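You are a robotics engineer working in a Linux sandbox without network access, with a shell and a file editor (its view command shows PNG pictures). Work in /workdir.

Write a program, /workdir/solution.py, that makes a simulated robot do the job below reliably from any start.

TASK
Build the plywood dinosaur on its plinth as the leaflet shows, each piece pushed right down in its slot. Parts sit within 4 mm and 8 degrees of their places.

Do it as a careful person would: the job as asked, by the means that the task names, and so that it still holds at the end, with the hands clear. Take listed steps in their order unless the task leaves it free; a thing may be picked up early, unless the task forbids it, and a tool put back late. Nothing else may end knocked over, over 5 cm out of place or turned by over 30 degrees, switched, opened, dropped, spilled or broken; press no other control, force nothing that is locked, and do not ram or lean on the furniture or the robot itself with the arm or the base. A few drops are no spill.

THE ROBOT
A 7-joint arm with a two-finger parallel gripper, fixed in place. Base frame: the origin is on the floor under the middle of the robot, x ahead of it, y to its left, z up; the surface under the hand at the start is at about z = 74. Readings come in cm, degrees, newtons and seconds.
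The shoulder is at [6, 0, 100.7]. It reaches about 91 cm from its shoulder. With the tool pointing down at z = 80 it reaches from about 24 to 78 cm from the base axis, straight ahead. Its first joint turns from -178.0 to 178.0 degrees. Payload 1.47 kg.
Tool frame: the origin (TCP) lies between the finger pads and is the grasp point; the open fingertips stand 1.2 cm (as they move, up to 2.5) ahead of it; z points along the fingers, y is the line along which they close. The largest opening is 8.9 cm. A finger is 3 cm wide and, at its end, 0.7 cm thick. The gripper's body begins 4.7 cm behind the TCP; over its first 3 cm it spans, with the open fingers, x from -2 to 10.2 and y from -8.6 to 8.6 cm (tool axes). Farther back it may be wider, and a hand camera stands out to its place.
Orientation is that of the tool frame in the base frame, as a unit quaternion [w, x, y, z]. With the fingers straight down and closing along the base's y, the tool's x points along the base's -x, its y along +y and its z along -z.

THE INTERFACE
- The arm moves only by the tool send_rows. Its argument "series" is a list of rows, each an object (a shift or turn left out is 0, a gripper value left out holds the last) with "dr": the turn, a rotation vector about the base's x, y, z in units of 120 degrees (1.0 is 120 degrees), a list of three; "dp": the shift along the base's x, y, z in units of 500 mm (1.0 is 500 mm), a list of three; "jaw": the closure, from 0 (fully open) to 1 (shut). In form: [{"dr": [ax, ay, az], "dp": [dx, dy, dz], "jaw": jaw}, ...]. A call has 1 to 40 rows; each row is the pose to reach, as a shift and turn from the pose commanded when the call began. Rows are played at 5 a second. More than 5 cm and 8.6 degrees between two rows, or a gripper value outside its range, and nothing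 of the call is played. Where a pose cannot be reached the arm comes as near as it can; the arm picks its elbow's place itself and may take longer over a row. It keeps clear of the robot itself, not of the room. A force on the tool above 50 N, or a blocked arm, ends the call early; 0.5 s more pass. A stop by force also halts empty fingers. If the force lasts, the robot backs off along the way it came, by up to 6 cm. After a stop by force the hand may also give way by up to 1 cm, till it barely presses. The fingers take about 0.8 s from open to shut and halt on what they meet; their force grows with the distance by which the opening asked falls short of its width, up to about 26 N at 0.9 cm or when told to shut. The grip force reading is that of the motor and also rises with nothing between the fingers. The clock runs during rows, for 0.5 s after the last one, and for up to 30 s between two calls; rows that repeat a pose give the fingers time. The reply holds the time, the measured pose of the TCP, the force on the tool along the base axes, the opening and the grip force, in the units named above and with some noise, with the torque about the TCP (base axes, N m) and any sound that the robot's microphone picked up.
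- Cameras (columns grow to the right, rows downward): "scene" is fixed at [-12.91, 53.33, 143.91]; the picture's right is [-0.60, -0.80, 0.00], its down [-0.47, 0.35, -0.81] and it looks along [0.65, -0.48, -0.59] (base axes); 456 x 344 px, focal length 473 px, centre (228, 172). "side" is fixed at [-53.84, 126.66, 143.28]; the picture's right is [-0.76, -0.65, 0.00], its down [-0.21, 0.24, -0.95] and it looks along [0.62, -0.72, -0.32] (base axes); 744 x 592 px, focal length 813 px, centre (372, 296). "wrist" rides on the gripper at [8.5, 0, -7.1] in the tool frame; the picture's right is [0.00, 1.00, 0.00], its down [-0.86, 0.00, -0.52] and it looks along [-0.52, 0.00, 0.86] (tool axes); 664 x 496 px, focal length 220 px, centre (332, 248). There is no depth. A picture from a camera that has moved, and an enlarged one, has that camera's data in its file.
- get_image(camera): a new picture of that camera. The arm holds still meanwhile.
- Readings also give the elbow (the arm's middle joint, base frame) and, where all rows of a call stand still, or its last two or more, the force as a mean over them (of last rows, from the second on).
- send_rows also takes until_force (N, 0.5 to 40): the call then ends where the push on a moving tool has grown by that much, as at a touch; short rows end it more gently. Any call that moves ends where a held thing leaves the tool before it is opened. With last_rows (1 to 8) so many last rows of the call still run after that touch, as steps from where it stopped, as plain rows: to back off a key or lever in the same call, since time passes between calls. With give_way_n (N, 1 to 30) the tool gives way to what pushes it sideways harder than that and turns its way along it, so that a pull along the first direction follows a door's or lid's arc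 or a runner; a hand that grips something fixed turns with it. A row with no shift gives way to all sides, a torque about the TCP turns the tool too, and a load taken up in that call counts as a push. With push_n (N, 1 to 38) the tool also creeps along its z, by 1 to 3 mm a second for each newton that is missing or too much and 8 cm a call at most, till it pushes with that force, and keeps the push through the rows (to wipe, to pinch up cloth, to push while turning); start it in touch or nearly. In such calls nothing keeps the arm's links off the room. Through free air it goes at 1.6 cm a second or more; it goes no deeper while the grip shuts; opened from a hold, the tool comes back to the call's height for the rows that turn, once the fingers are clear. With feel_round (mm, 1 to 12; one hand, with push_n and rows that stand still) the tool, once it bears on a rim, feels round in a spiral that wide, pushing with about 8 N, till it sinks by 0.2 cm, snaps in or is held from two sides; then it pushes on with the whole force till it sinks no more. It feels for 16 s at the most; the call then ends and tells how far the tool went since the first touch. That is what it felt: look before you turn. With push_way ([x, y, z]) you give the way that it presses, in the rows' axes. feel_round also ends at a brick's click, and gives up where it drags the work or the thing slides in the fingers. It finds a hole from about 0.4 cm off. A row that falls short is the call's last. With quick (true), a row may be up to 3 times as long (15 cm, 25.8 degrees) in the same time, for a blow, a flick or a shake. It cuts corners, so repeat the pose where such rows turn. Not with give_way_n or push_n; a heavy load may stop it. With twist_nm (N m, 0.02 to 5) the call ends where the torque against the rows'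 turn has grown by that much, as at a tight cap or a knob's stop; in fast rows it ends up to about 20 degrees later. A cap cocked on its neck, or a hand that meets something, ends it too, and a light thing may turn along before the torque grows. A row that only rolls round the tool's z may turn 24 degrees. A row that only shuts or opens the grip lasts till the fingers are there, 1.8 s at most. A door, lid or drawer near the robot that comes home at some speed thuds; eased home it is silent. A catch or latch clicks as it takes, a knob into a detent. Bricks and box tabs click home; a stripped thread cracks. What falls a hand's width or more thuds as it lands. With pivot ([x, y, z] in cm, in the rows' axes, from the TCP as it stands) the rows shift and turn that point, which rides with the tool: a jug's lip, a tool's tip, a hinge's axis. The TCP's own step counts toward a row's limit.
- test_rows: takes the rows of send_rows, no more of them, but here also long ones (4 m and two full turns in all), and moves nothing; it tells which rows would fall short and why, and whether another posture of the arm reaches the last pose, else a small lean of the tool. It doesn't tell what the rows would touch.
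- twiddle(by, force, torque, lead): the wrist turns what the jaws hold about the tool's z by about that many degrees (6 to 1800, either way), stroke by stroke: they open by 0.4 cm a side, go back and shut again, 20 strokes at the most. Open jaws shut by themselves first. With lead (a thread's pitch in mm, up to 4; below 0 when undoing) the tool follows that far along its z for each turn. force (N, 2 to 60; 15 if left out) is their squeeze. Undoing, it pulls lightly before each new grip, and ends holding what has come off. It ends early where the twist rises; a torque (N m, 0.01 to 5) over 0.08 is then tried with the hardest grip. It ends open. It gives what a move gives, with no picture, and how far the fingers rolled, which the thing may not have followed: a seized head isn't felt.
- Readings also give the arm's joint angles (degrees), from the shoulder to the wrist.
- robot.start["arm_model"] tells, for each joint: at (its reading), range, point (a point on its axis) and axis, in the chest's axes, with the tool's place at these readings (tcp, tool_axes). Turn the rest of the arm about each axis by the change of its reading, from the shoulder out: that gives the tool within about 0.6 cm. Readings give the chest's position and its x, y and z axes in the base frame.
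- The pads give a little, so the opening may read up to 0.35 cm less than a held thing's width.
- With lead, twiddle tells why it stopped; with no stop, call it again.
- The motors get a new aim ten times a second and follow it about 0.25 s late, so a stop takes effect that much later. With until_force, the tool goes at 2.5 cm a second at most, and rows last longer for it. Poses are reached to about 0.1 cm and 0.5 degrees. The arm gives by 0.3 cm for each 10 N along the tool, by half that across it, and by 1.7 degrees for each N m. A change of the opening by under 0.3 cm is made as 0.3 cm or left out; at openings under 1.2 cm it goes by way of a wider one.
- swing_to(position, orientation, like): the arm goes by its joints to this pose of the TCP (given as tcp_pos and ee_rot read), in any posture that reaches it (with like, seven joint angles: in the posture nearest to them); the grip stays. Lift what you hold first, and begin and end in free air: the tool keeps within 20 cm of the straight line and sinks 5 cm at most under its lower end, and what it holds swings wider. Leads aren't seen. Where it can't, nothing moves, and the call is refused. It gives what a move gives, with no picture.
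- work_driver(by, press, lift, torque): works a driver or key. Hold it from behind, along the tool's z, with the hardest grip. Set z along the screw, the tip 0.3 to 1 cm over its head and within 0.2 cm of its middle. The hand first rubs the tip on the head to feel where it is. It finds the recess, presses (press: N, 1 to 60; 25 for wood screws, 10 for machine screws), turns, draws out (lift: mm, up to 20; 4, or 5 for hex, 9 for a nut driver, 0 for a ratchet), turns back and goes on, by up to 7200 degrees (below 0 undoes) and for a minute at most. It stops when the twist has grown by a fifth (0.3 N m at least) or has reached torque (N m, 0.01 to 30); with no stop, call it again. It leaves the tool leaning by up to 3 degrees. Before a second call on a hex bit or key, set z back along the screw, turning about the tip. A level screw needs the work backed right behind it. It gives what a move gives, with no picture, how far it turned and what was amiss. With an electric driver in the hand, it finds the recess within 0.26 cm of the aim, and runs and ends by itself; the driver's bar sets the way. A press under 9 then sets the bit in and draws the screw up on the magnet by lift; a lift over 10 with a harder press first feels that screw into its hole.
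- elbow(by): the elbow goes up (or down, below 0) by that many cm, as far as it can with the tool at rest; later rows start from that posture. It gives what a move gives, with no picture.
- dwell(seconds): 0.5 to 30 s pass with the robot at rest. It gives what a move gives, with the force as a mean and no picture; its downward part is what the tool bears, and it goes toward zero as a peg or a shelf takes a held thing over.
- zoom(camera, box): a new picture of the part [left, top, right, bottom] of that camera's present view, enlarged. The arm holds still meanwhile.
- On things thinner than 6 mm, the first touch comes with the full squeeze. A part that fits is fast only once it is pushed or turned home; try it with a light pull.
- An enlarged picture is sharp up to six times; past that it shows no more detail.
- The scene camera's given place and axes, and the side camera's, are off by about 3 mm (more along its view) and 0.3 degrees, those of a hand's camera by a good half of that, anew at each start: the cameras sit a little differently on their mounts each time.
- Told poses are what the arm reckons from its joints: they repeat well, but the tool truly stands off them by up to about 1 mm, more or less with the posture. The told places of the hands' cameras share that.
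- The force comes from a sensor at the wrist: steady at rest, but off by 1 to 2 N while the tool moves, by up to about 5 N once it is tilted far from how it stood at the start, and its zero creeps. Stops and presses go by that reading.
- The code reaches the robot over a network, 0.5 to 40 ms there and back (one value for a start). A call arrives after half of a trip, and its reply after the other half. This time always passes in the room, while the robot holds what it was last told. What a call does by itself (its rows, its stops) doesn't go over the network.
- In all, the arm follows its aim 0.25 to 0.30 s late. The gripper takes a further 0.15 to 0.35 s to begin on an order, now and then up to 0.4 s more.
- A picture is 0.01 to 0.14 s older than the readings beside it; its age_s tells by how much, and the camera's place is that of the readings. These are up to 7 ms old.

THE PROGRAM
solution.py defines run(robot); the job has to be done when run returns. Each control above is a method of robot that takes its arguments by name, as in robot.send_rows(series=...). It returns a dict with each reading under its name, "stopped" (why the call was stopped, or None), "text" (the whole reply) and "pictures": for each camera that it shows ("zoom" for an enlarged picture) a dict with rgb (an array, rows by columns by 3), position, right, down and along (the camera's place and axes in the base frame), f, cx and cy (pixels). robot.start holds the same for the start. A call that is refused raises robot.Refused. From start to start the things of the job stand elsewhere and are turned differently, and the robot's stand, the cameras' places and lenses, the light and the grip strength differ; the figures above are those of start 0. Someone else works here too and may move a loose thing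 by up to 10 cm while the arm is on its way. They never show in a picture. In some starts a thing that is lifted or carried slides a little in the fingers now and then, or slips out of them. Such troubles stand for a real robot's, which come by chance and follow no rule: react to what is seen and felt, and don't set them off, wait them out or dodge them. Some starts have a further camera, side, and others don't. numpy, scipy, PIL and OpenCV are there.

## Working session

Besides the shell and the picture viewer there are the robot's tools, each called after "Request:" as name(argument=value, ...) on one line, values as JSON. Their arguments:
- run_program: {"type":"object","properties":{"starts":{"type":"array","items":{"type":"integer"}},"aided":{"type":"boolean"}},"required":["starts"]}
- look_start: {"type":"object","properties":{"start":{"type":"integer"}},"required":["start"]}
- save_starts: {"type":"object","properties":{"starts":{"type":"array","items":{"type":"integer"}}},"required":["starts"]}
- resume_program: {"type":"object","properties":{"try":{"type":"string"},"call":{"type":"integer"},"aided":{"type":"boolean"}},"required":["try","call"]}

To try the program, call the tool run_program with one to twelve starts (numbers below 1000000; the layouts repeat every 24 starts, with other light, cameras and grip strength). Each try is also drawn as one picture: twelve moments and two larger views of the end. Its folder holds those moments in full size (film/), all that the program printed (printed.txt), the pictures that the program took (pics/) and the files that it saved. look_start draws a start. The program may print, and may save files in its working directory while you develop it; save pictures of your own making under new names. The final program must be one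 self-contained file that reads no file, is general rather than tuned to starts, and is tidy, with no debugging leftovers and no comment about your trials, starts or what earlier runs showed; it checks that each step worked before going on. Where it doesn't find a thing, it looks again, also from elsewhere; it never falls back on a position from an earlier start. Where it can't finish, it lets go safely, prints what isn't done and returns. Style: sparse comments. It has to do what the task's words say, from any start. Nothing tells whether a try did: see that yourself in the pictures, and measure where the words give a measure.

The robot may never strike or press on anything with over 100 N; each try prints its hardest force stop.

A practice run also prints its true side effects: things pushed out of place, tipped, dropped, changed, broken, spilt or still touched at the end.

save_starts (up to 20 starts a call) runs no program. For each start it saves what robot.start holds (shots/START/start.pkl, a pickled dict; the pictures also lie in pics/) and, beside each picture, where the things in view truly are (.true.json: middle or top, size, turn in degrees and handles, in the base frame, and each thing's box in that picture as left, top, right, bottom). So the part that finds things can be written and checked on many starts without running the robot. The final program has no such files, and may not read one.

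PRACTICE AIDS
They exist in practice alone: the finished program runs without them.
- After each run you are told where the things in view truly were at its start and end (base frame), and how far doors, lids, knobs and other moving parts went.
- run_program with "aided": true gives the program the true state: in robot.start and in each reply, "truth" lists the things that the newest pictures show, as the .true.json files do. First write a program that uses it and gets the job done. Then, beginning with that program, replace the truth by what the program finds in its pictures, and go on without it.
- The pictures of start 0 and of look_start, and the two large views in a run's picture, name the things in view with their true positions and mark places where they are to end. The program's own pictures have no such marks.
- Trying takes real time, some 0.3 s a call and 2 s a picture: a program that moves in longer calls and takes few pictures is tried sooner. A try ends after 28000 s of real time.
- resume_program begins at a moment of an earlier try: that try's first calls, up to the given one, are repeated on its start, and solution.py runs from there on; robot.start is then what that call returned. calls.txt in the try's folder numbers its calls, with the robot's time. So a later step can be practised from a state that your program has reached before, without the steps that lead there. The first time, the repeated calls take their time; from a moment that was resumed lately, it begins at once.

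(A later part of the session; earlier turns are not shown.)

```bash
cd /workdir && ls && wc -l src/* && cat build.sh && cat sm.py && cat debugger.py
```

```text
__pycache__
build.sh
debugger.py
dev.py
devlib.py
devmain.py
dropper.py
dumper.py
fall.py
fitshape.py
lg.sh
main.py
main_data.py
main_drop.py
mont.py
ov.py
ovs.py
pics
rect.py
rect2.py
runs
shapes0.py
shots
sm.py
solution.py
src
src_old_011
src_old_022
start0
t1.py
t10.py
t11.py
t2.py
t3.py
t4.py
t5.py
t6.py
t7.py
t8.py
t9.py
tr.py
v
x.py
   75 src/a_head.py
  125 src/b_shape.py
  102 src/c_kit.py
  183 src/d_vision.py
   92 src/e_find.py
  108 src/ea_hunt.py
  178 src/f_arm.py
   47 src/g_eyes.py
  142 src/h_grasp.py
   54 src/i_job.py
  218 src/j_scene.py
  111 src/k_plan.py
  111 src/ka_rescue.py
  311 src/l_job.py
 1857 total
#!/bin/sh
# ./build.sh dev|final
cd /workdir
if [ "$1" = final ]; then cat src/*.py | grep -v '^ *debug(' > solution.py; else cat src/*.py debugger.py $2 > solution.py; fi
python3 -m py_compile solution.py
"""sm.py RUN... : anomalies only"""
import sys,re,glob,os,numpy as np
num=lambda s:np.array([float(x) for x in re.findall(r'-?\d*\.\d*(?:e-?\d+)?|-?\d+',s) if re.search(r'\d',x)])
for pat in sys.argv[1:]:
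  for d in sorted(glob.glob('/workdir/runs/%s*'%pat)):
    L=open(d+'/log.txt').read().split('\n'); out=[]; cur=''; n=0; lowp=1; lowg=1
    for l in L:
        t=l[:5]; l=l[6:].strip()
        if l.startswith('====='): n+=1; cur='%d.%s'%(n,l[6:].split()[0][:4]+l.split()[-1][0]); continue
        if l.startswith('fit hold'):
            v=re.findall(r'\[([^\]]*)\]',l); h,r,p,s=[num(x) for x in v[:4]]; k=len(s)//4
            a=[]
            if np.abs(h[:3]).max()>.25 or np.abs(h[3:]).max()>2: a.append('hold%s'%np.round(h[[0,1,2,4]],1).tolist())
            if np.abs(r[:3]).max()>.25 or abs(r[3])>1: a.append('root%s'%np.round(r,1).tolist())
            if np.abs(p[:3]).max()>.2 or (np.abs(p[3:]).max()>2 and 'head' not in cur): a.append('piece%s'%np.round(p,1).tolist())
            if s[:k].mean()<.55 or s[2*k]<.55: a.append('low%s'%s.tolist())
            if a: out.append('%s %s #%s'%(cur,' '.join(a),v[-1]))
        elif l.startswith('wiggled'):
            v=num(l); out.append('%s w%.2f@%.2f F%.1f'%(cur,v[0],v[3],v[6]))
        elif l.startswith('seated'):
            m=re.findall(r"'([a-z ]+)', array\(\[([^\]]*)\]",l)
            bad=[(k,num(x).tolist()) for k,x in m if num(x)[0]>.15 or num(x)[1]>4 or len(m)>1]
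            if bad: out.append('%s seated %s'%(cur,bad))
        elif l.startswith('play'):
            if not l.endswith('None') and 'until_force' not in l: out.append(cur+' '+re.sub(' +',' ',l)[:260])
        elif l.startswith('UNW') or l.startswith('DROP'): pass
        elif l.startswith('SCOOP'): out.append(cur+' SCOOP '+' '.join(l.split('[')[0].split()[-2:])[:8])
        elif l.startswith('CLASP'): out.append(cur+' CLASP %.1f'%num(l)[0])
        elif l.startswith('SLIPPED'): out.append('\n  '+cur+' SLIP')
        elif l.startswith('FOUND'): v=num(l); out.append('FOUND %.2f z%.1f slope%.0f #%d'%(v[0],v[3]-74,np.degrees(np.arccos(min(1,abs(v[6])))),v[7]))
        elif l.startswith('deep') and num(l)[0]<-.15 or l.startswith('short'): out.append(l[:11])
        elif l.startswith('spot'):
            v=num(l)
            if np.abs(v[:3]).max()>.25 or np.abs(v[3:6]).max()>3 or v[6:8].mean()<.55: out.append('spot%s #%d'%(np.round(v[:8],1).tolist(),v[-1]))
        elif re.match('[A-Z]{3}|best shift|slid',l): out.append(cur+' '+re.sub(' +',' ',l)[:150])
        if l: cpu=t
    print('==',os.path.basename(d),'steps',n,'calls',cpu,'real %.0f'%(os.path.getmtime(d+'/log.txt')-os.path.getmtime(d+'/o001.jpg')))
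    print('; '.join(out))


# ---- dev only
import pickle as _pk, time as _tm, os as _os
np.set_printoptions(precision=2, suppress=True, linewidth=220)
_LOG = open('log.txt', 'w'); _N = [0]
def _overlay(v, bodies):
    g = 175 / max(np.quantile(v.rgb, .9), 20)
    im = np.clip(v.rgb[:, :, ::-1] * g, 0, 255).astype('u1').copy()
    e = Edges(v, bodies, bodies, 3, 6.0)
    if len(e.points):
        pl, st = e.peaks(); ok = ((np.abs(pl) < 1.3) & (st > .42)).any(1)
        for p, o in zip(e.pixels, ok):
            cv2.circle(im, tuple(np.round(p * 8).astype(int)), 8, (0, 255, 0) if o else (255, 0, 255), -1, cv2.LINE_AA, 3)
    return cv2.resize(im, (int(im.shape[1] * 400 / im.shape[0]), 400), interpolation=cv2.INTER_AREA)
import sys as _sys; _sys.path.insert(0, '/workdir'); import dumper as _du
np.set_printoptions(legacy='1.25')
_TXT = open('texts.txt', 'w')
def debug(*a, show=None, dump=None, text=None):
    tag = ''
    if text:
        print(text.replace('\n', ' | '), file=_TXT, flush=True)
    if dump:
        _du.dump(dump, 'd%03d.pk' % (_N[0] + 1), globals())
        if not a: return
    if show:
        _N[0] += 1; tag = '[%03d]' % _N[0]
        cv2.imwrite('o%03d.jpg' % _N[0], np.hstack([_overlay(v, show[1]) for v in show[0]]))
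    print('%5d' % _CALLS[0], *a, tag, file=_LOG, flush=True)
def scores(job, views, piece, root):
    return np.array([[f([v], b, job.bodies) for v in views] for b in ([piece], job.family(root)) for f in (match, colour_match)]).ravel()
_CALLS = [0]
class _Counted:
    def __init__(self, robot): self._r = robot
    def __getattr__(self, k):
        v = getattr(self._r, k)
        if k in ('start', 'Refused') or not callable(v): return v
        def f(*a, **kw):
            _CALLS[0] += 1
            return v(*a, **kw)
        return f
_run = run
def run(robot): _run(_Counted(robot))
def _resume(robot, path):
    things = _du.load(path, globals()); job = things[0]
    job.arm.robot = job.eyes.robot = _Counted(robot)
    job.arm.note(job.arm.robot.dwell(seconds=0.5)); job.arm.settle()
    return things
def _snap(job, point, r=7, cams=('scene', 'side')):
    pts = point + r * np.vstack([np.eye(3), -np.eye(3)])
    debug('snap', show=([job.eyes.zoom(c, pts) for c in cams], job.bodies))
```

```bash
cd /workdir && cat src/a_head.py src/b_shape.py src/c_kit.py
```

```text
"""Builds the plywood dinosaur. Lengths are in cm, angles in degrees, forces in N."""
import itertools

import cv2
import numpy as np
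from scipy import ndimage
from scipy.spatial import ConvexHull
from scipy.spatial.transform import Rotation

UP = np.array([0.0, 0.0, 1.0])


# ---------------------------------------------------------------- geometry

def unit(v):
    v = np.asarray(v, float)
    return v / (np.linalg.norm(v, axis=-1, keepdims=True) + 1e-12)


def pose(shift=(0, 0, 0), turn=(0, 0, 0)):
    T = np.eye(4)
    T[:3, :3] = Rotation.from_rotvec(np.array(turn, float), degrees=True).as_matrix()
    T[:3, 3] = shift
    return T


def at(x=0.0, y=0.0, z=0.0, yaw=0.0):
    return pose((x, y, z), (0, 0, yaw))


def inv(T):
    U = np.eye(4)
    U[:3, :3] = T[:3, :3].T
    U[:3, 3] = -T[:3, :3].T @ T[:3, 3]
    return U


def apply(T, points):
    return np.asarray(points, float) @ T[:3, :3].T + T[:3, 3]


def turn_of(T):
    return Rotation.from_matrix(T[:3, :3]).as_rotvec(degrees=True)


def offset(A, B):
    """Shift and turn that take A to B, in A's axes."""
    D = inv(A) @ B
    return np.r_[D[:3, 3], turn_of(D)]


def heading(v):
    return float(np.degrees(np.arctan2(v[1], v[0])))


def wrap(angle):
    return (angle + 180.0) % 360.0 - 180.0


def moved(T, shift):
    U = T.copy()
    U[..., :3, 3] += shift
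    return U


def cheapest(costs, test):
    """The index of the lowest cost that passes the test, which takes many indices at once, or None."""
    order = np.argsort(costs, axis=None)[:np.isfinite(costs).sum()]
    for part in np.split(order, [40, 200, *range(600, len(order), 600)]):
        index = np.unravel_index(part, costs.shape)
        passed = test(*index)
        if passed.any():
            return tuple(i[passed][0] for i in index)


class Shape:
    """An outline in the x-z plane, extruded along y, with the mouths of slots on its top."""

    def __init__(self, outline, thick, colour=None, mouths=()):
        o = np.array(outline, float)
        if np.sum(o[:, 0] * np.roll(o[:, 1], -1) - o[:, 1] * np.roll(o[:, 0], -1)) < 0:
            o = o[::-1]
        self.outline, self.thick, self.colour = o, thick, colour
        self.low = np.array([o[:, 0].min(), -thick / 2, o[:, 1].min()])
        self.high = np.array([o[:, 0].max(), thick / 2, o[:, 1].max()])
        self.middle = (self.low + self.high) / 2
        self.corners = np.array(list(itertools.product(*zip(self.low, self.high))))
        self.symmetric = bool(abs(self.middle[0]) < 0.01)
        v = np.c_[o[:, 0], np.zeros(len(o)), o[:, 1]]
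        w = np.roll(v, -1, 0)
        rim = unit(np.cross(w - v, [0, -1, 0]))
        side = np.tile([0.0, 1.0, 0.0], (len(o), 1))
        half = side * thick / 2
        sharp = np.sum(rim * np.roll(rim, 1, 0), 1) < 0.9
        edges = [np.c_[v + half, w + half, rim, side, np.ones(len(o))],
                 np.c_[v - half, w - half, rim, -side, np.ones(len(o))],
                 np.c_[v - half, v + half, rim, np.roll(rim, 1, 0), sharp]]
        for (x, y, dx, dy), (extra, deep) in itertools.product(mouths, ((0.32, 0), (0.04, 0.14))):
            c = np.array([[x + i * (dx + extra) / 2, y + j * (dy + extra) / 2, self.high[2] - deep]
                          for i, j in ((-1, -1), (1, -1), (1, 1), (-1, 1))])
            edges.append(np.c_[c, np.roll(c, -1, 0), np.tile(3 * UP, (4, 2)), np.ones(4)])
        self.edges = np.vstack(edges)
        self.rim = rim
        self.cache = {}

    def edge_points(self, step):
        """Points along all edges: place, tangent, the two faces' normals, sharpness."""
        step = 2 ** (round(2 * np.log2(max(step, 0.06))) / 2)
        if step not in self.cache:
            a, b = self.edges[:, :3], self.edges[:, 3:6]
            count = np.round(np.linalg.norm(b - a, axis=1) / step).astype(int)
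            e = np.repeat(np.arange(len(a)), count)
            s = np.concatenate([(np.arange(n) + 0.5) / n for n in count if n])[:, None]
            self.cache[step] = np.c_[a[e] + s * (b - a)[e], unit(b - a)[e], self.edges[e, 6:]]
        return self.cache[step]

    def face_points(self, step=None):
        """Points spread over all faces, with their normals."""
        size = self.high - self.low
        step = step or np.sqrt((size[0] * size[2] + size[0] * size[1]) / 160)
        if ('faces', step) not in self.cache:
            x, z = np.meshgrid(*[np.arange(self.low[i] + step / 2, self.high[i], step) for i in (0, 2)])
            flat = np.c_[x.ravel(), z.ravel()]
            flat = flat[self.contains(flat)]
            rows = [np.c_[flat[:, 0], np.full(len(flat), s * self.thick / 2), flat[:, 1],
                          np.tile([0, s, 0], (len(flat), 1))] for s in (-1, 1)]
            across = max(1, round(self.thick / step))
            for a, b, n in zip(self.outline, np.roll(self.outline, -1, 0), self.rim):
                along = round(np.linalg.norm(b - a) / step)
                for i, j in itertools.product(range(along), range(across)):
                    p = a + (b - a) * (i + 0.5) / along
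                    rows.append([[p[0], ((j + 0.5) / across - 0.5) * self.thick, p[1], *n]])
            self.cache['faces', step] = np.vstack(rows)
        return self.cache['faces', step]

    def contains(self, flat):
        a, b = self.outline, np.roll(self.outline, -1, 0)
        x, z = flat[:, :1], flat[:, 1:]
        spans = (a[:, 1] > z) != (b[:, 1] > z)
        cut = a[:, 0] + (z - a[:, 1]) * (b - a)[:, 0] / ((b - a)[:, 1] + 1e-12)
        return np.sum(spans & (x < cut), 1) % 2 == 1

    def blocks(self, points, eye):
        """Which lines from points to the eye (own axes) pass through the shape."""
        ray = eye - points + 1e-9
        s0, s1 = (self.low - points) / ray, (self.high - points) / ray
        enter = np.maximum(np.minimum(s0, s1).max(1), 0)
        leave = np.minimum(np.maximum(s0, s1).min(1), 1)
        hit = enter < leave
        if len(self.outline) > 4 and hit.any():
            p = (points + enter[:, None] * ray)[hit][:, ::2]
            d = ((leave - enter)[:, None] * ray)[hit][:, None, ::2]
            a = self.outline[None] - p[:, None]
            e = (np.roll(self.outline, -1, 0) - self.outline)[None]
            det = d[..., 0] * e[..., 1] - d[..., 1] * e[..., 0] + 1e-15
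            s = (a[..., 0] * e[..., 1] - a[..., 1] * e[..., 0]) / det
            t = (a[..., 0] * d[..., 1] - a[..., 1] * d[..., 0]) / det
            hit[hit] = np.any((s > 0) & (s < 1) & (t > 0) & (t < 1), 1) | self.contains(p + d[:, 0] / 2)
        return hit


def mirrored(half):
    return half + [(-x, z) for x, z in half[::-1] if x]


def block(length, width, height, colour=None, mouths=()):
    """A box on the table; its lowest edges are lost in shadow and left out."""
    shape = Shape([(-length / 2, 0), (length / 2, 0), (length / 2, height), (-length / 2, height)],
                  width, colour, mouths)
    shape.edges = shape.edges[np.maximum(shape.edges[:, 2], shape.edges[:, 5]) > 0]
    return shape


class Body:
    """A thing, or a bare frame, whose pose is kept relative to a parent."""

    def __init__(self, name, shape=None, parent=None, local=None):
        self.name, self.shape, self.parent = name, shape, parent
        self.local = self.rest = np.eye(4) if local is None else local

    @property
    def world(self):
        return self.local if self.parent is None else self.parent.world @ self.local

    @property
    def middle(self):
        return apply(self.world, self.shape.middle)

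    @property
    def loose(self):
        return self.parent.name == 'loose'

    def put(self, parent, world):
        self.parent = parent
        self.local = self.rest = inv(parent.world) @ world

    def chain(self):
        return [self] + (self.parent.chain() if self.parent else [])


# ---------------------------------------------------------------- the kit

PLY = 0.6


def notch(depth, z=0.0):
    return [(0, z + depth), (0.32, z + depth), (0.32, z + 0.14), (0.46, z)]


def leg(inner, outer, arch, shoulder):
    return Shape(mirrored([
        (0, 4.7), (arch, 4.5), (inner - 0.1, 3.4), (inner, 0.1), (inner + 0.1, 0), (outer - 0.1, 0),
        (outer, 0.1), (outer, 1.8), (outer + 0.4, 4.2), (outer + 0.4, 5), (outer - 0.1, 6.8), (shoulder, 8),
        (1.2, 8.1), (0.47, 7.97), (0.32, 7.8), (0.32, 6.4), (0, 6.4)]), PLY, 'leg')


def rib_top(z):
    return [(2.5, z - 0.4), (2.26, z - 0.32), (2.12, z - 0.44), (2.12, z - 1.3), (1.48, z - 1.3),
            (1.48, z - 0.23), (1.3, z), (0, z)]


SHAPES = {
    'narrow leg': leg(1.9, 3.3, 1.1, 2.2),
    'wide leg': leg(2.5, 4.3, 1.7, 3.0),
    'fern': Shape(mirrored([
        (0, 0), (0.8, 0), (0.9, 0.1), (0.9, 1.6), (2.2, 2.6), (2.8, 3.8), (2.8, 4.1), (2, 3.9), (1.9, 5.7),
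        (0.8, 4.4), (0.6, 5.7), (0, 6.6)]), PLY, 'teal'),
    'backbone': Shape([
        (-15.9, 4.5), (-15.8, 4.6), (-14.2, 4.6), (-14.1, 4.5), (-14.1, 3.1), (-12, 3.1), (-10, 4.1),
        (-7.5, 5.6), (-5.46, 6.64), (-5.32, 6.57), (-5.32, 5.3), (-4.68, 5.3), (-4.68, 6.9), (-4.54, 7.1),
        (-2.5, 8), (-0.46, 8.48), (-0.32, 8.4), (-0.32, 7), (0.32, 7), (0.32, 8.56), (0.46, 8.7), (2.5, 9),
        (4.54, 9), (4.68, 8.86), (4.68, 7.4), (5.32, 7.4), (5.32, 8.82), (5.46, 8.95), (7.5, 8.7),
        (9.54, 8.12), (9.68, 7.96), (9.68, 6.4), (10.32, 6.4), (10.32, 7.75), (10.46, 7.85), (13.5, 6.8),
        (16.54, 6.12), (16.68, 5.94), (16.68, 5), (17.32, 5), (17.32, 5.78), (17.46, 5.9), (20.74, 5.82),
        (20.88, 5.67), (20.88, 4.8), (21.52, 4.8), (21.52, 5.64), (21.66, 5.78), (24.7, 5.5), (24.7, 5),
        (21.7, 3.6), (18, 3.1), (14.5, 2.4), (11.7, 1.2), (9.7, 0), (7.96, 0), (7.82, 0.14), (7.82, 1.4),
        (7.18, 1.4), (7.18, 0.14), (7.04, 0), (-7.04, 0), (-7.18, 0.14), (-7.18, 1.4), (-7.82, 1.4),
        (-7.82, 0.14), (-7.96, 0), (-8.7, 0), (-11, 0.6), (-14.7, 1), (-15.9, 1.8)], PLY, 'birch'),
    'head': Shape([
        (-4.8, 0.7), (-4.5, 0.2), (-3.8, 0), (1.5, 0), (1.9, 0.7), (1.9, 2.1), (1.3, 3), (0.2, 3.4),
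        (-1.2, 3.2), (-2.76, 2.32), (-4.4, 1.9), (-4.8, 1.3)], 1.84, 'green'),
    'small rib': Shape(mirrored(notch(1.4, 2.4) + [
        (1.5, 2.4), (2.2, 1.6), (2.5, 0), (3.4, 0), (4, 2.2), (4, 3), (3.2, 5.2)] + rib_top(7)), PLY, 'birch'),
    'large rib': Shape(mirrored(notch(1.4, 3.8) + [
        (1.5, 3.8), (3.1, 3), (3.4, 0), (4.3, 0), (4.9, 3.6), (4.9, 4.4), (4.1, 6.6)] + rib_top(8.4)),
        PLY, 'green'),
    'yellow plate': Shape(mirrored(notch(1) + [
        (1.2, 0), (1.7, 2.2), (1.7, 2.5), (1.25, 3.25), (0.4, 4.3), (0, 4.5)]), PLY, 'yellow'),
    'orange plate': Shape(mirrored(notch(1) + [
        (1.2, 0), (2.1, 2.2), (2.1, 2.5), (1.6, 3.95), (0.4, 5.4), (0, 5.6)]), PLY, 'orange'),
    'tail spikes': Shape(mirrored(notch(1) + [
        (1.2, 0), (2.7, 6.05), (2.7, 6.4), (2.4, 6.3), (0.8, 3.7), (0, 3.5)]), PLY, 'red'),
    'plinth': block(29, 13, 2, 'blue', [
        (-10, 2.6, PLY, 1.4), (-10, -2.6, PLY, 1.4), (5, 3.4, PLY, 1.8), (5, -3.4, PLY, 1.8),
        (11.8, -4.2, 1.8, PLY)]),
    'rib rack': block(23.5, 17, 2, 'rack'),
    'plate rack': block(20.5, 20, 1.8, 'rack'),
    'backbone rack': block(28, 6, 1.8, 'rack'),
}

# What each rack holds: kind, x, y and the height of its foot.
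STOCK = {
    'rib rack': [('narrow leg', -6, 6.5, 0.8), ('wide leg', 5.5, 6.5, 0.8),
                 ('large rib', -5.8, 0, 0.8), ('large rib', 5.8, 0, 0.8),
                 ('small rib', -5.5, -6.5, 0.8), ('small rib', 5.5, -6.5, 0.8)],
    'plate rack': [('yellow plate', -7.5, -8.25, 0.9), ('orange plate', 0, -8.25, 0.9),
                   ('yellow plate', 7.5, -8.25, 0.9), ('orange plate', -7.5, -2.75, 0.9),
                   ('yellow plate', 0, -2.75, 0.9), ('orange plate', 7.5, -2.75, 0.9),
                   ('yellow plate', -7.5, 2.75, 0.9), ('orange plate', 0, 2.75, 0.9),
                   ('tail spikes', 7.5, 2.75, 0.9), ('fern', -3.75, 8.25, 0.9), ('tail spikes', 3.75, 8.25, 0.9)],
    'backbone rack': [('backbone', 1.2, 0, 0.9)],
}

# Mean and spread of ln(R/G), ln(B/G) and ln(G), less those of the table top.
COLOURS = {
    'table': ((0.0, 0.0, -0.15), (0.04, 0.05, 0.45)),
    'blue': ((-0.09, 0.12, -0.15), (0.03, 0.035, 0.4)),
    'green': ((-0.31, -0.46, -0.7), (0.09, 0.13, 0.5)),
    'rack': ((0.26, -0.25, -0.8), (0.05, 0.07, 0.4)),
    'birch': ((0.15, -0.24, -0.45), (0.04, 0.055, 0.35)),
    'leg': ((0.35, -0.42, -0.95), (0.055, 0.09, 0.45)),
    'yellow': ((0.22, -0.87, -0.65), (0.06, 0.25, 0.5)),
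    'orange': ((0.6, -0.62, -1.05), (0.1, 0.18, 0.5)),
    'red': ((0.72, -0.09, -1.45), (0.2, 0.09, 0.55)),
    'teal': ((-0.56, -0.02, -1.0), (0.18, 0.07, 0.55)),
}


def finger_tip(width):
    return np.sqrt(5.5 ** 2 - (width / 2 - 0.9) ** 2) - 3.0


def hand_screens(T, width):
    """Fingers and palm, a little oversize, as shapes that hide things from a camera."""
    w, tip = width / 2 + 0.02, finger_tip(width)
    pad = Shape([(w, tip + 0.1), (w + 0.8, tip + 0.1), (w + 0.8, tip - 3.9), (w, tip - 3.9)], 3.4)
    link = Shape([(w + 0.5, tip - 0.6), (w + 1.5, tip - 0.6), (w + 1.5, tip - 3), (w + 2.4, tip - 3.5),
                  (w + 5.6, -5), (w + 5.6, -9), (w, -9), (w, tip - 3.5)], 2.6)
    palm = Shape([(-2.2, -4.6), (2.2, -4.6), (3.6, -10), (4, -22), (-6, -22), (-6, -8), (-2.8, -8)], 11)
    return [(palm, T)] + [(s, T @ at(yaw=a)) for s in (pad, link) for a in (90, -90)]
```

```bash
cd /workdir && cat src/d_vision.py src/e_find.py src/ea_hunt.py
```

```text
# ---------------------------------------------------------------- fitting models to pictures

class View:
    """A picture. mount and slack are the errors of the camera's told pose, lasting and for this picture."""

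    def __init__(self, picture, mount, screens=()):
        self.rgb, self.mount, self.screens = picture['rgb'], mount, list(screens)
        self.f = float(picture['f'])
        self.centre = np.array([picture['cx'], picture['cy']]) - 0.5
        self.size = np.array(self.rgb.shape[1::-1])
        axes = np.array([picture['right'], picture['down'], picture['along']]).T
        self.told = np.eye(4)
        self.told[:3, :3] = Rotation.from_matrix(axes).as_matrix()
        self.told[:3, 3] = picture['position']
        self.slack = Body('slack')
        self.levels = {}

    @property
    def world(self):
        return self.told @ self.mount.local @ self.slack.local

    def level(self, blur):
        if blur not in self.levels:
            self.levels[blur] = cv2.GaussianBlur(np.sqrt(self.rgb.astype(np.float32) + 12), (0, 0), blur)
        return self.levels[blur]

    def project(self, points):
        v = apply(inv(self.world), points)
        depth = np.maximum(v[..., 2:], 1e-3)
        return self.f * v[..., :2] / depth + self.centre, depth[..., 0]

    def inside(self, pixels, margin=3):
        return np.all((pixels > margin) & (pixels < self.size - 1 - margin), -1)

    def scale(self, point):
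        return self.f / max(self.project(point)[1], 5.0)

    def clear(self, points, bodies):
        eye = self.world[:3, 3]
        free = np.ones(len(points), bool)
        for shape, T in self.screens + [(b.shape, b.world) for b in bodies]:
            U = inv(T)
            free &= ~shape.blocks(apply(U, points), apply(U, eye))
        return free


def read(image, pixels):
    p = pixels.reshape(len(pixels), -1, 2).astype(np.float32)
    out = cv2.remap(image, p[..., 0], p[..., 1], cv2.INTER_LINEAR, borderMode=cv2.BORDER_REPLICATE)
    return out.reshape(pixels.shape[:-1] + image.shape[2:])


class Edges:
    """The edges of some bodies that a view should show, and the picture's contrast across them."""

    def __init__(self, view, bodies, others, reach, spacing=4.0, blur=0.8):
        self.view, self.bodies = view, bodies
        eye = view.world[:3, 3]
        rows = []
        for i, body in enumerate(bodies):
            T = body.world
            e = body.shape.edge_points(spacing / view.scale(body.middle))
            look = unit(apply(inv(T), eye) - e[:, :3])
            f1, f2 = np.sum(e[:, 6:9] * look, 1), np.sum(e[:, 9:12] * look, 1)
            contour = np.minimum(f1, f2) < 0
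            keep = (np.maximum(f1, f2) > 0.02) & (contour | (e[:, 12] > 0))
            keep &= np.abs(np.sum(e[:, 3:6] * look, 1)) < 0.96
            keep &= view.inside(view.project(apply(T, e[:, :3]))[0])
            lifted = apply(T, e[:, :3] + 0.03 * (e[:, 6:9] + e[:, 9:12]))
            rows.append(np.c_[e[:, :3], apply(T, e[:, :3]), e[:, 3:6] @ T[:3, :3].T, lifted,
                              contour, np.full(len(e), i)][keep])
        rows = np.vstack(rows)
        rows = rows[view.clear(rows[:, 9:12], others)]
        self.points, self.contour, self.owner = rows[:, :3], rows[:, 12] > 0, rows[:, 13].astype(int)
        self.pixels = view.project(rows[:, 3:6])[0]
        along = unit(view.project(rows[:, 3:6] + 0.01 * rows[:, 6:9])[0] - self.pixels)
        self.normal = along[:, ::-1] * [1, -1]
        self.step = blur / 1.6
        n = int(reach / self.step) + 2
        self.steps = np.arange(-n, n + 1) * self.step
        self.contrast = np.zeros((len(rows), len(self.steps)), np.float32)
        if len(rows):
            line = self.pixels[:, None] + self.steps[None, :, None] * self.normal[:, None]
            a, b, c = [read(view.level(blur), line + k * 1.8 * blur * along[:, None]) for k in (-1, 0, 1)]
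            across = np.linalg.norm(np.gradient(a + b + c, axis=1), axis=2) * 1.6 / 3
            slope = np.linalg.norm(a - c, axis=2) / 3.6
            self.contrast = np.maximum(across - slope, 0) * view.inside(line, 1)
            self.floor = 2.5 * np.quantile(across, 0.3) + 0.01

    def linearise(self, free):
        """Where each point lies along its normal now, and how that changes with the free poses."""
        X = np.zeros_like(self.points)
        for i, body in enumerate(self.bodies):
            X[self.owner == i] = apply(body.world, self.points[self.owner == i])
        C = self.view.world
        pixels, depth = self.view.project(X)
        g = np.c_[self.normal * self.view.f, -np.sum(self.normal * (pixels - self.view.centre), 1)]
        g = (g / depth[:, None]) @ C[:3, :3].T
        J = np.zeros((len(X), 6 * len(free)))
        for k, node in enumerate(free):
            if node in (self.view.mount, self.view.slack):
                T, sign = C, -np.ones(len(X))
            else:
                T, sign = node.world, np.array([node in b.chain() for b in self.bodies], float)[self.owner]
            if sign.any():
                J[:, 6 * k:6 * k + 6] = sign[:, None] * np.c_[
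                    g @ T[:3, :3], np.radians(np.cross(X - T[:3, 3], g) @ T[:3, :3])]
        return np.sum(self.normal * (pixels - self.pixels), 1), J

    def peaks(self, count=4):
        g = self.contrast
        top = (g[:, 1:-1] > g[:, :-2]) & (g[:, 1:-1] >= g[:, 2:]) & (g[:, 1:-1] > self.floor)
        height = np.where(top, g[:, 1:-1], 0)
        j = np.argsort(-height, 1)[:, :count]
        i = np.arange(len(g))[:, None]
        a, b, c = g[i, j], g[i, j + 1], g[i, j + 2]
        place = self.steps[j + 1] + self.step * np.clip((a - c) / (2 * (a - 2 * b + c) - 1e-9), -1, 1)
        return place, height[i, j] / (height[i, j] + 2 * self.floor)


def search(views, bodies, others, node, spans, blur=1.6):
    """Moves node to where, within spans along its own axes, the edges match best."""
    spans = np.array(spans, float)
    sets = []
    for view in views:
        e = Edges(view, bodies, others, 1, 5.0, blur)
        if len(e.points) > 5:
            J = e.linearise([node])[1]
            reach = min(float(np.max(np.abs(J) @ spans)) + 2, 150)
            sets.append((Edges(view, bodies, others, reach, 5.0, blur), J))
    if not sets:
        return
    speed = np.max([np.quantile(np.abs(J), 0.9, axis=0) for _, J in sets], 0)
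    counts = np.ceil(spans * speed / (1.3 * blur))
    while np.prod(2 * counts + 1) > 30000:
        counts[np.argmax(counts)] -= 1
    grid = np.array(list(itertools.product(*[np.linspace(-s, s, int(2 * n + 1)) if n else [0.0]
                                             for s, n in zip(spans, counts)])), np.float32)
    score = np.zeros(len(grid))
    for e, J in sets:
        strength = e.contrast / (e.contrast + 3 * e.floor)
        skip = 1 + len(J) // 400
        for row, j in zip(strength[::skip], (J[::skip] / e.step).astype(np.float32)):
            score += skip * row[np.clip(np.rint(grid @ j).astype(int) + len(row) // 2, 0, len(row) - 1)]
    score *= 1 - 0.04 * np.sum((grid / (spans + 1e-9)) ** 2, 1)
    best = grid[np.argmax(score)]
    node.local = node.local @ pose(best[:3], best[3:])


def refine(views, bodies, others, free, reaches=(4.0, 2.0), prior=None):
    """Least squares on the nearest edges. free maps bodies and mounts to their six spreads."""
    nodes = list(free)
    start = {n: (prior or {}).get(n, n.local.copy()) for n in nodes}
    spread = np.maximum(np.concatenate([free[n] for n in nodes]), 1e-5)
    for reach in reaches:
        sets = [e for e in (Edges(v, bodies, others, reach + 1) for v in views) if len(e.points)]
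        found = [e.peaks() for e in sets]
        for width in np.geomspace(reach, max(reach / 3, 1.0), 5):
            H = np.diag(spread ** -2.0)
            rhs = -np.concatenate([offset(start[n], n.local) for n in nodes]) / spread ** 2
            for e, (place, strength) in zip(sets, found):
                now, J = e.linearise(nodes)
                miss = place - now[:, None]
                weight = strength / (1 + (miss / (0.6 * width)) ** 2) ** 2
                pick = np.arange(len(now)), np.argmax(weight, 1)
                H += J.T @ (J * weight[pick][:, None])
                rhs += J.T @ (weight[pick] * miss[pick])
            for n, d in zip(nodes, np.linalg.solve(H, rhs).reshape(-1, 6)):
                n.local = n.local @ pose(d[:3], d[3:])


def match(views, bodies, others):
    """The share of the bodies' expected edge points that the pictures show."""
    found = total = 0
    for view in views:
        e = Edges(view, bodies, others, 3)
        if len(e.points):
            place, strength = e.peaks()
            found += np.any((np.abs(place) < 1.3) & (strength > 0.42), 1).sum()
            total += len(place)
    return found / (total + 3)


# ---------------------------------------------------------------- finding things by their colours

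def tints(view):
    if 'tints' not in view.levels:
        r, g, b = cv2.split(np.log(cv2.GaussianBlur(view.rgb.astype(np.float32), (0, 0), 0.9) + 4))
        view.levels['tints'] = np.dstack([r - g, b - g, g])
    return view.levels['tints']


def table_tint(views, points):
    found = []
    for view in views:
        pixels = view.project(points)[0]
        found.append(read(tints(view), pixels)[view.inside(pixels) & view.clear(points, [])])
    return np.median(np.vstack(found), 0)


def likeness(view, colour):
    if colour not in view.levels:
        mean, spread = np.array(COLOURS[colour], np.float32)
        miss = np.sum(((tints(view) - np.float32(view.mount.white) - mean) / spread) ** 2, 2)
        view.levels[colour] = 1 / (1 + (miss / 6) ** 2)
    return view.levels[colour]


def covered(view, bodies):
    """The pixels that these bodies and the robot take up."""
    mask = np.zeros(view.rgb.shape[:2], np.uint8)
    for shape, T in view.screens + [(b.shape, b.world) for b in bodies]:
        o = shape.outline
        a, b = [apply(T, np.c_[o[:, 0], np.full(len(o), y), o[:, 1]]) for y in (shape.low[1], shape.high[1])]
        for face in [a, b, *np.stack([a, np.roll(a, 1, 0), np.roll(b, 1, 0), b], 1)]:
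            pixels, depth = view.project(face)
            if depth.min() > 1:
                cv2.fillPoly(mask, [np.round(pixels).astype(np.int32)], 1)
    return cv2.dilate(mask, np.ones((3, 3), np.uint8)).astype(np.float32)


def colour_match(views, bodies, others):
    """How far the faces that should be in view have the bodies' colours."""
    found = total = 0
    for view, body in itertools.product(views, bodies):
        p, T = body.shape.face_points(), body.world
        facing = np.sum(p[:, 3:] * unit(apply(inv(T), view.world[:3, 3]) - p[:, :3]), 1)
        points = apply(T, p[:, :3] + 0.03 * p[:, 3:])
        pixels = view.project(points)[0]
        weight = np.maximum(facing, 0) * view.inside(pixels) * view.clear(points, others)
        found += weight @ read(likeness(view, body.shape.colour), pixels)
        total += weight.sum()
    return found / (total + 2)


def sightings(views, root, bodies, others, centre, span, cell, count=5):
    """The likeliest poses of a group that stands on the table, by sliding its colours over the pictures."""
    level = root.world
    level[:2, 3] = 0
    size = int(span / cell)
    grid = np.stack(np.meshgrid(*[c + cell * np.arange(-size, size + 1) for c in centre[:2]]), -1)
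    hidden = [covered(v, others) for v in views]
    maps, samples = {}, []
    for body in bodies:
        p = body.shape.face_points()
        T = level @ inv(root.world) @ body.world
        p = apply(T, p[:, :3])[p[:, 3:] @ T[2, :3] > (0.5 if body.shape.thick > 2 else -0.5)]
        for x, y, z in p[np.random.default_rng(0).permutation(len(p))[:max(12, 90 // len(bodies))
                                                                      if body is not bodies[0] else 90]]:
            samples.append((x, y, (body.shape.colour, round(z / cell) * cell)))
    for colour, z in {s[2] for s in samples}:
        found, total = 0, 0.5
        for view, mask in zip(views, hidden):
            pixels = view.project(np.dstack([grid, np.full(grid.shape[:2], z)]))[0]
            weight = view.inside(pixels) * (1 - read(mask, pixels))
            found, total = found + weight * read(likeness(view, colour), pixels), total + weight
        maps[colour, z] = np.float32(found / total)
    flat = np.array([s[:2] + (0,) for s in samples])
    radius = np.linalg.norm(flat, axis=1).max()
    pad = int(radius / cell) + 2
    maps = {k: np.pad(m, pad) for k, m in maps.items()}
    yaws = np.linspace(0, 360, 4 * int(np.clip(1.2 * radius / cell, 6, 20)), endpoint=False)
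    score = np.zeros((len(yaws),) + grid.shape[:2], np.float32)
    for plane, yaw in zip(score, yaws):
        for (j, i, _), s in zip(np.rint(apply(at(yaw=yaw), flat) / cell).astype(int) + pad, samples):
            plane += maps[s[2]][i:i + len(grid), j:j + len(grid)]
    poses = []
    floor = 0.6 * score.max()
    while len(poses) < count and score.max() > floor:
        k, i, j = np.unravel_index(np.argmax(score), score.shape)
        poses.append(at(*grid[i, j], 0, yaws[k]) @ level)
        score[np.abs(wrap(yaws - yaws[k])) < 30, max(i - 4, 0):i + 5, max(j - 4, 0):j + 5] = 0
    return poses


# ---------------------------------------------------------------- finding a piece that lies anyhow

class Evidence:
    """What a picture says for a thing of some colour being at a point, given the things that are known."""

    def __init__(self, view, colour, bodies, centre):
        self.view = view
        known = likeness(view, 'table')
        for other in {b.shape.colour for b in bodies}:
            mask = covered(view, [b for b in bodies if b.shape.colour == other])
            known = np.maximum(known, likeness(view, other) * cv2.dilate(mask, np.ones((5, 5), np.uint8)))
        odds = np.log((likeness(view, colour) + 0.06) / (known + 0.12))
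        odds[likeness(view, colour) * known > 0.2] *= 0.3
        self.odds = np.float32(odds * (1 - covered(view, [])))
        self.cell = int(np.ceil(0.3 * view.scale(centre)))
        pixels, depth = view.project(np.vstack([apply(b.world, b.shape.face_points(0.17)[:, :3]) for b in bodies]))
        seen = view.inside(pixels, 0)
        self.depth = np.full(view.size // self.cell + 1, np.inf)
        np.minimum.at(self.depth, tuple((pixels[seen] // self.cell).astype(int).T), depth[seen])

    def at(self, points):
        pixels, depth = self.view.project(points)
        seen = self.view.inside(pixels, 0)
        x, y = np.moveaxis(np.where(seen[..., None], pixels + 0.5, 0).astype(int), -1, 0)
        return self.odds[y, x] * (seen & (depth < self.depth[x // self.cell, y // self.cell] + 0.9))


class Hunt:
    """A search for a loose piece round a place. Poses are those of the piece's middle."""

    def __init__(self, views, shape, others, place, floor):
        self.views, self.shape, self.others, self.centre = views, shape, others, np.r_[place[:2], floor]
        self.evidence = [Evidence(v, shape.colour, others, self.centre) for v in views]
        self.size = np.linalg.norm(shape.high - shape.low)
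        self.rng = np.random.default_rng(0)
        self.points = self.rng.permutation(shape.face_points())[:220] - np.r_[shape.middle, 0, 0, 0]

    def support(self, poses, count=None):
        p, R, places = self.points[:count], poses[:, :3, :3], poses[:, :3, 3]
        points = p[:, :3] @ R.transpose(0, 2, 1) + places[:, None]
        total = -6 * np.maximum(self.centre[2] - points[..., 2], 0).mean(1)
        for e in self.evidence:
            toward = unit(np.einsum('nij,ni->nj', R, e.view.world[:3, 3] - places))
            total += np.mean(np.maximum(toward @ p[:, 3:].T, 0) * e.at(points), 1)
        return total / len(self.evidence)

    def peaks(self, span):
        """Places where at least two pictures show the piece's colour."""
        cell = 0.8 if span > 15 else 0.5
        flat = np.arange(-span, span, cell)
        grid = self.centre + np.stack(np.meshgrid(flat, flat, np.arange(0.4, 19, cell), indexing='ij'), -1)
        votes = np.sort([e.at(grid) for e in self.evidence], 0)
        votes = np.maximum(votes[:-1].sum(0) + np.minimum(votes[-1], 0.5) - 0.5, 0)
        votes = ndimage.gaussian_filter(votes, np.array([1, 1, 0.5]) * min(self.size / 4, 5) / cell, mode='nearest')
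        for _ in range(3):
            peak = grid[np.unravel_index(np.argmax(votes), votes.shape)]
            votes[np.linalg.norm(grid - peak, axis=-1) < 0.6 * self.size] = 0
            yield peak

    def scatter(self, place, n=3000):
        """Poses round a place: lying, leaning and upright."""
        angles = self.rng.uniform([0, -90, 0], [360, 90, 360], (n, 3))
        angles[:n // 3, 1] = self.rng.choice([-90, 90], n // 3)
        angles[-n // 5:, 1:] = 0
        poses = np.tile(np.eye(4), (n, 1, 1))
        poses[:, :3, :3] = Rotation.from_euler('ZXY', angles, degrees=True).as_matrix()
        poses[:, :3, 3] = place + self.rng.normal(0, self.size / 16, (n, 3))
        return poses

    def climb(self, poses, keeps, reaches, count=None):
        """Moves each pose uphill by random steps, and drops the worst as it goes."""
        scores = self.support(poses, count)
        levers = (self.shape.high - self.shape.low)[[2, 0, 0]] / 3.5
        for keep, reach in zip(keeps, reaches * min(self.size, 20)):
            poses = np.repeat(poses[np.argsort(-scores)[:keep]], 8, 0)
            step = self.rng.normal(0, reach, (len(poses), 6)) * (self.rng.random((len(poses), 6)) < 0.6)
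            step[::8] = 0
            poses[:, :3, :3] = poses[:, :3, :3] @ Rotation.from_rotvec(step[:, 3:] / levers).as_matrix()
            poses[:, :3, 3] += step[:, :3]
            scores = self.support(poses, count).reshape(-1, 8)
            poses, scores = poses[np.argmax(scores, 1) + np.arange(0, len(poses), 8)], scores.max(1)
        return poses[np.argsort(-scores)]

    def polish(self, T):
        """Fits a pose to the edges: its merit, its share of matching edges, and the pose."""
        node = Body('middle', local=T)
        piece = Body('loose', self.shape, node, at(*-self.shape.middle))
        refine(self.views, [piece], self.others + [piece], {node: (0.5, 0.5, 0.5, 8, 8, 8)}, (8, 5, 3, 2))
        share = match(self.views, [piece], self.others + [piece])
        return share + np.clip(self.support(node.local[None])[0], -1, 0.6), share, node.local

    def best(self, span, guesses=()):
        """The best pose of the piece within span of the place, after its share of matching edges."""
        poses = np.vstack([self.climb(self.scatter(p), np.geomspace(120, 16, 14).astype(int),
                                      np.geomspace(0.12, 0.04, 14), 90) for p in self.peaks(span)])
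        flips = [pose(turn=t) for t in 180 * np.eye(3)]
        poses = np.vstack([poses] + [poses[np.argsort(-self.support(poses))[:4]] @ F for F in flips])
        poses = self.climb(poses, [60] * 8 + [30] * 12, np.geomspace(0.07, 0.012, 20))
        distinct = []
        for T in poses:
            twins = [T] + [T @ flips[2]] * self.shape.symmetric
            if all(np.linalg.norm(offset(U, V) * [8, 8, 8, 1, 1, 1]) > 22 for U in distinct for V in twins):
                distinct.append(T)
        distinct = distinct[:8] + [T @ at(*self.shape.middle) for T in guesses]
        _, share, T = max((self.polish(T) for T in distinct), key=lambda f: f[0])
        return share, T @ at(*-self.shape.middle)
```

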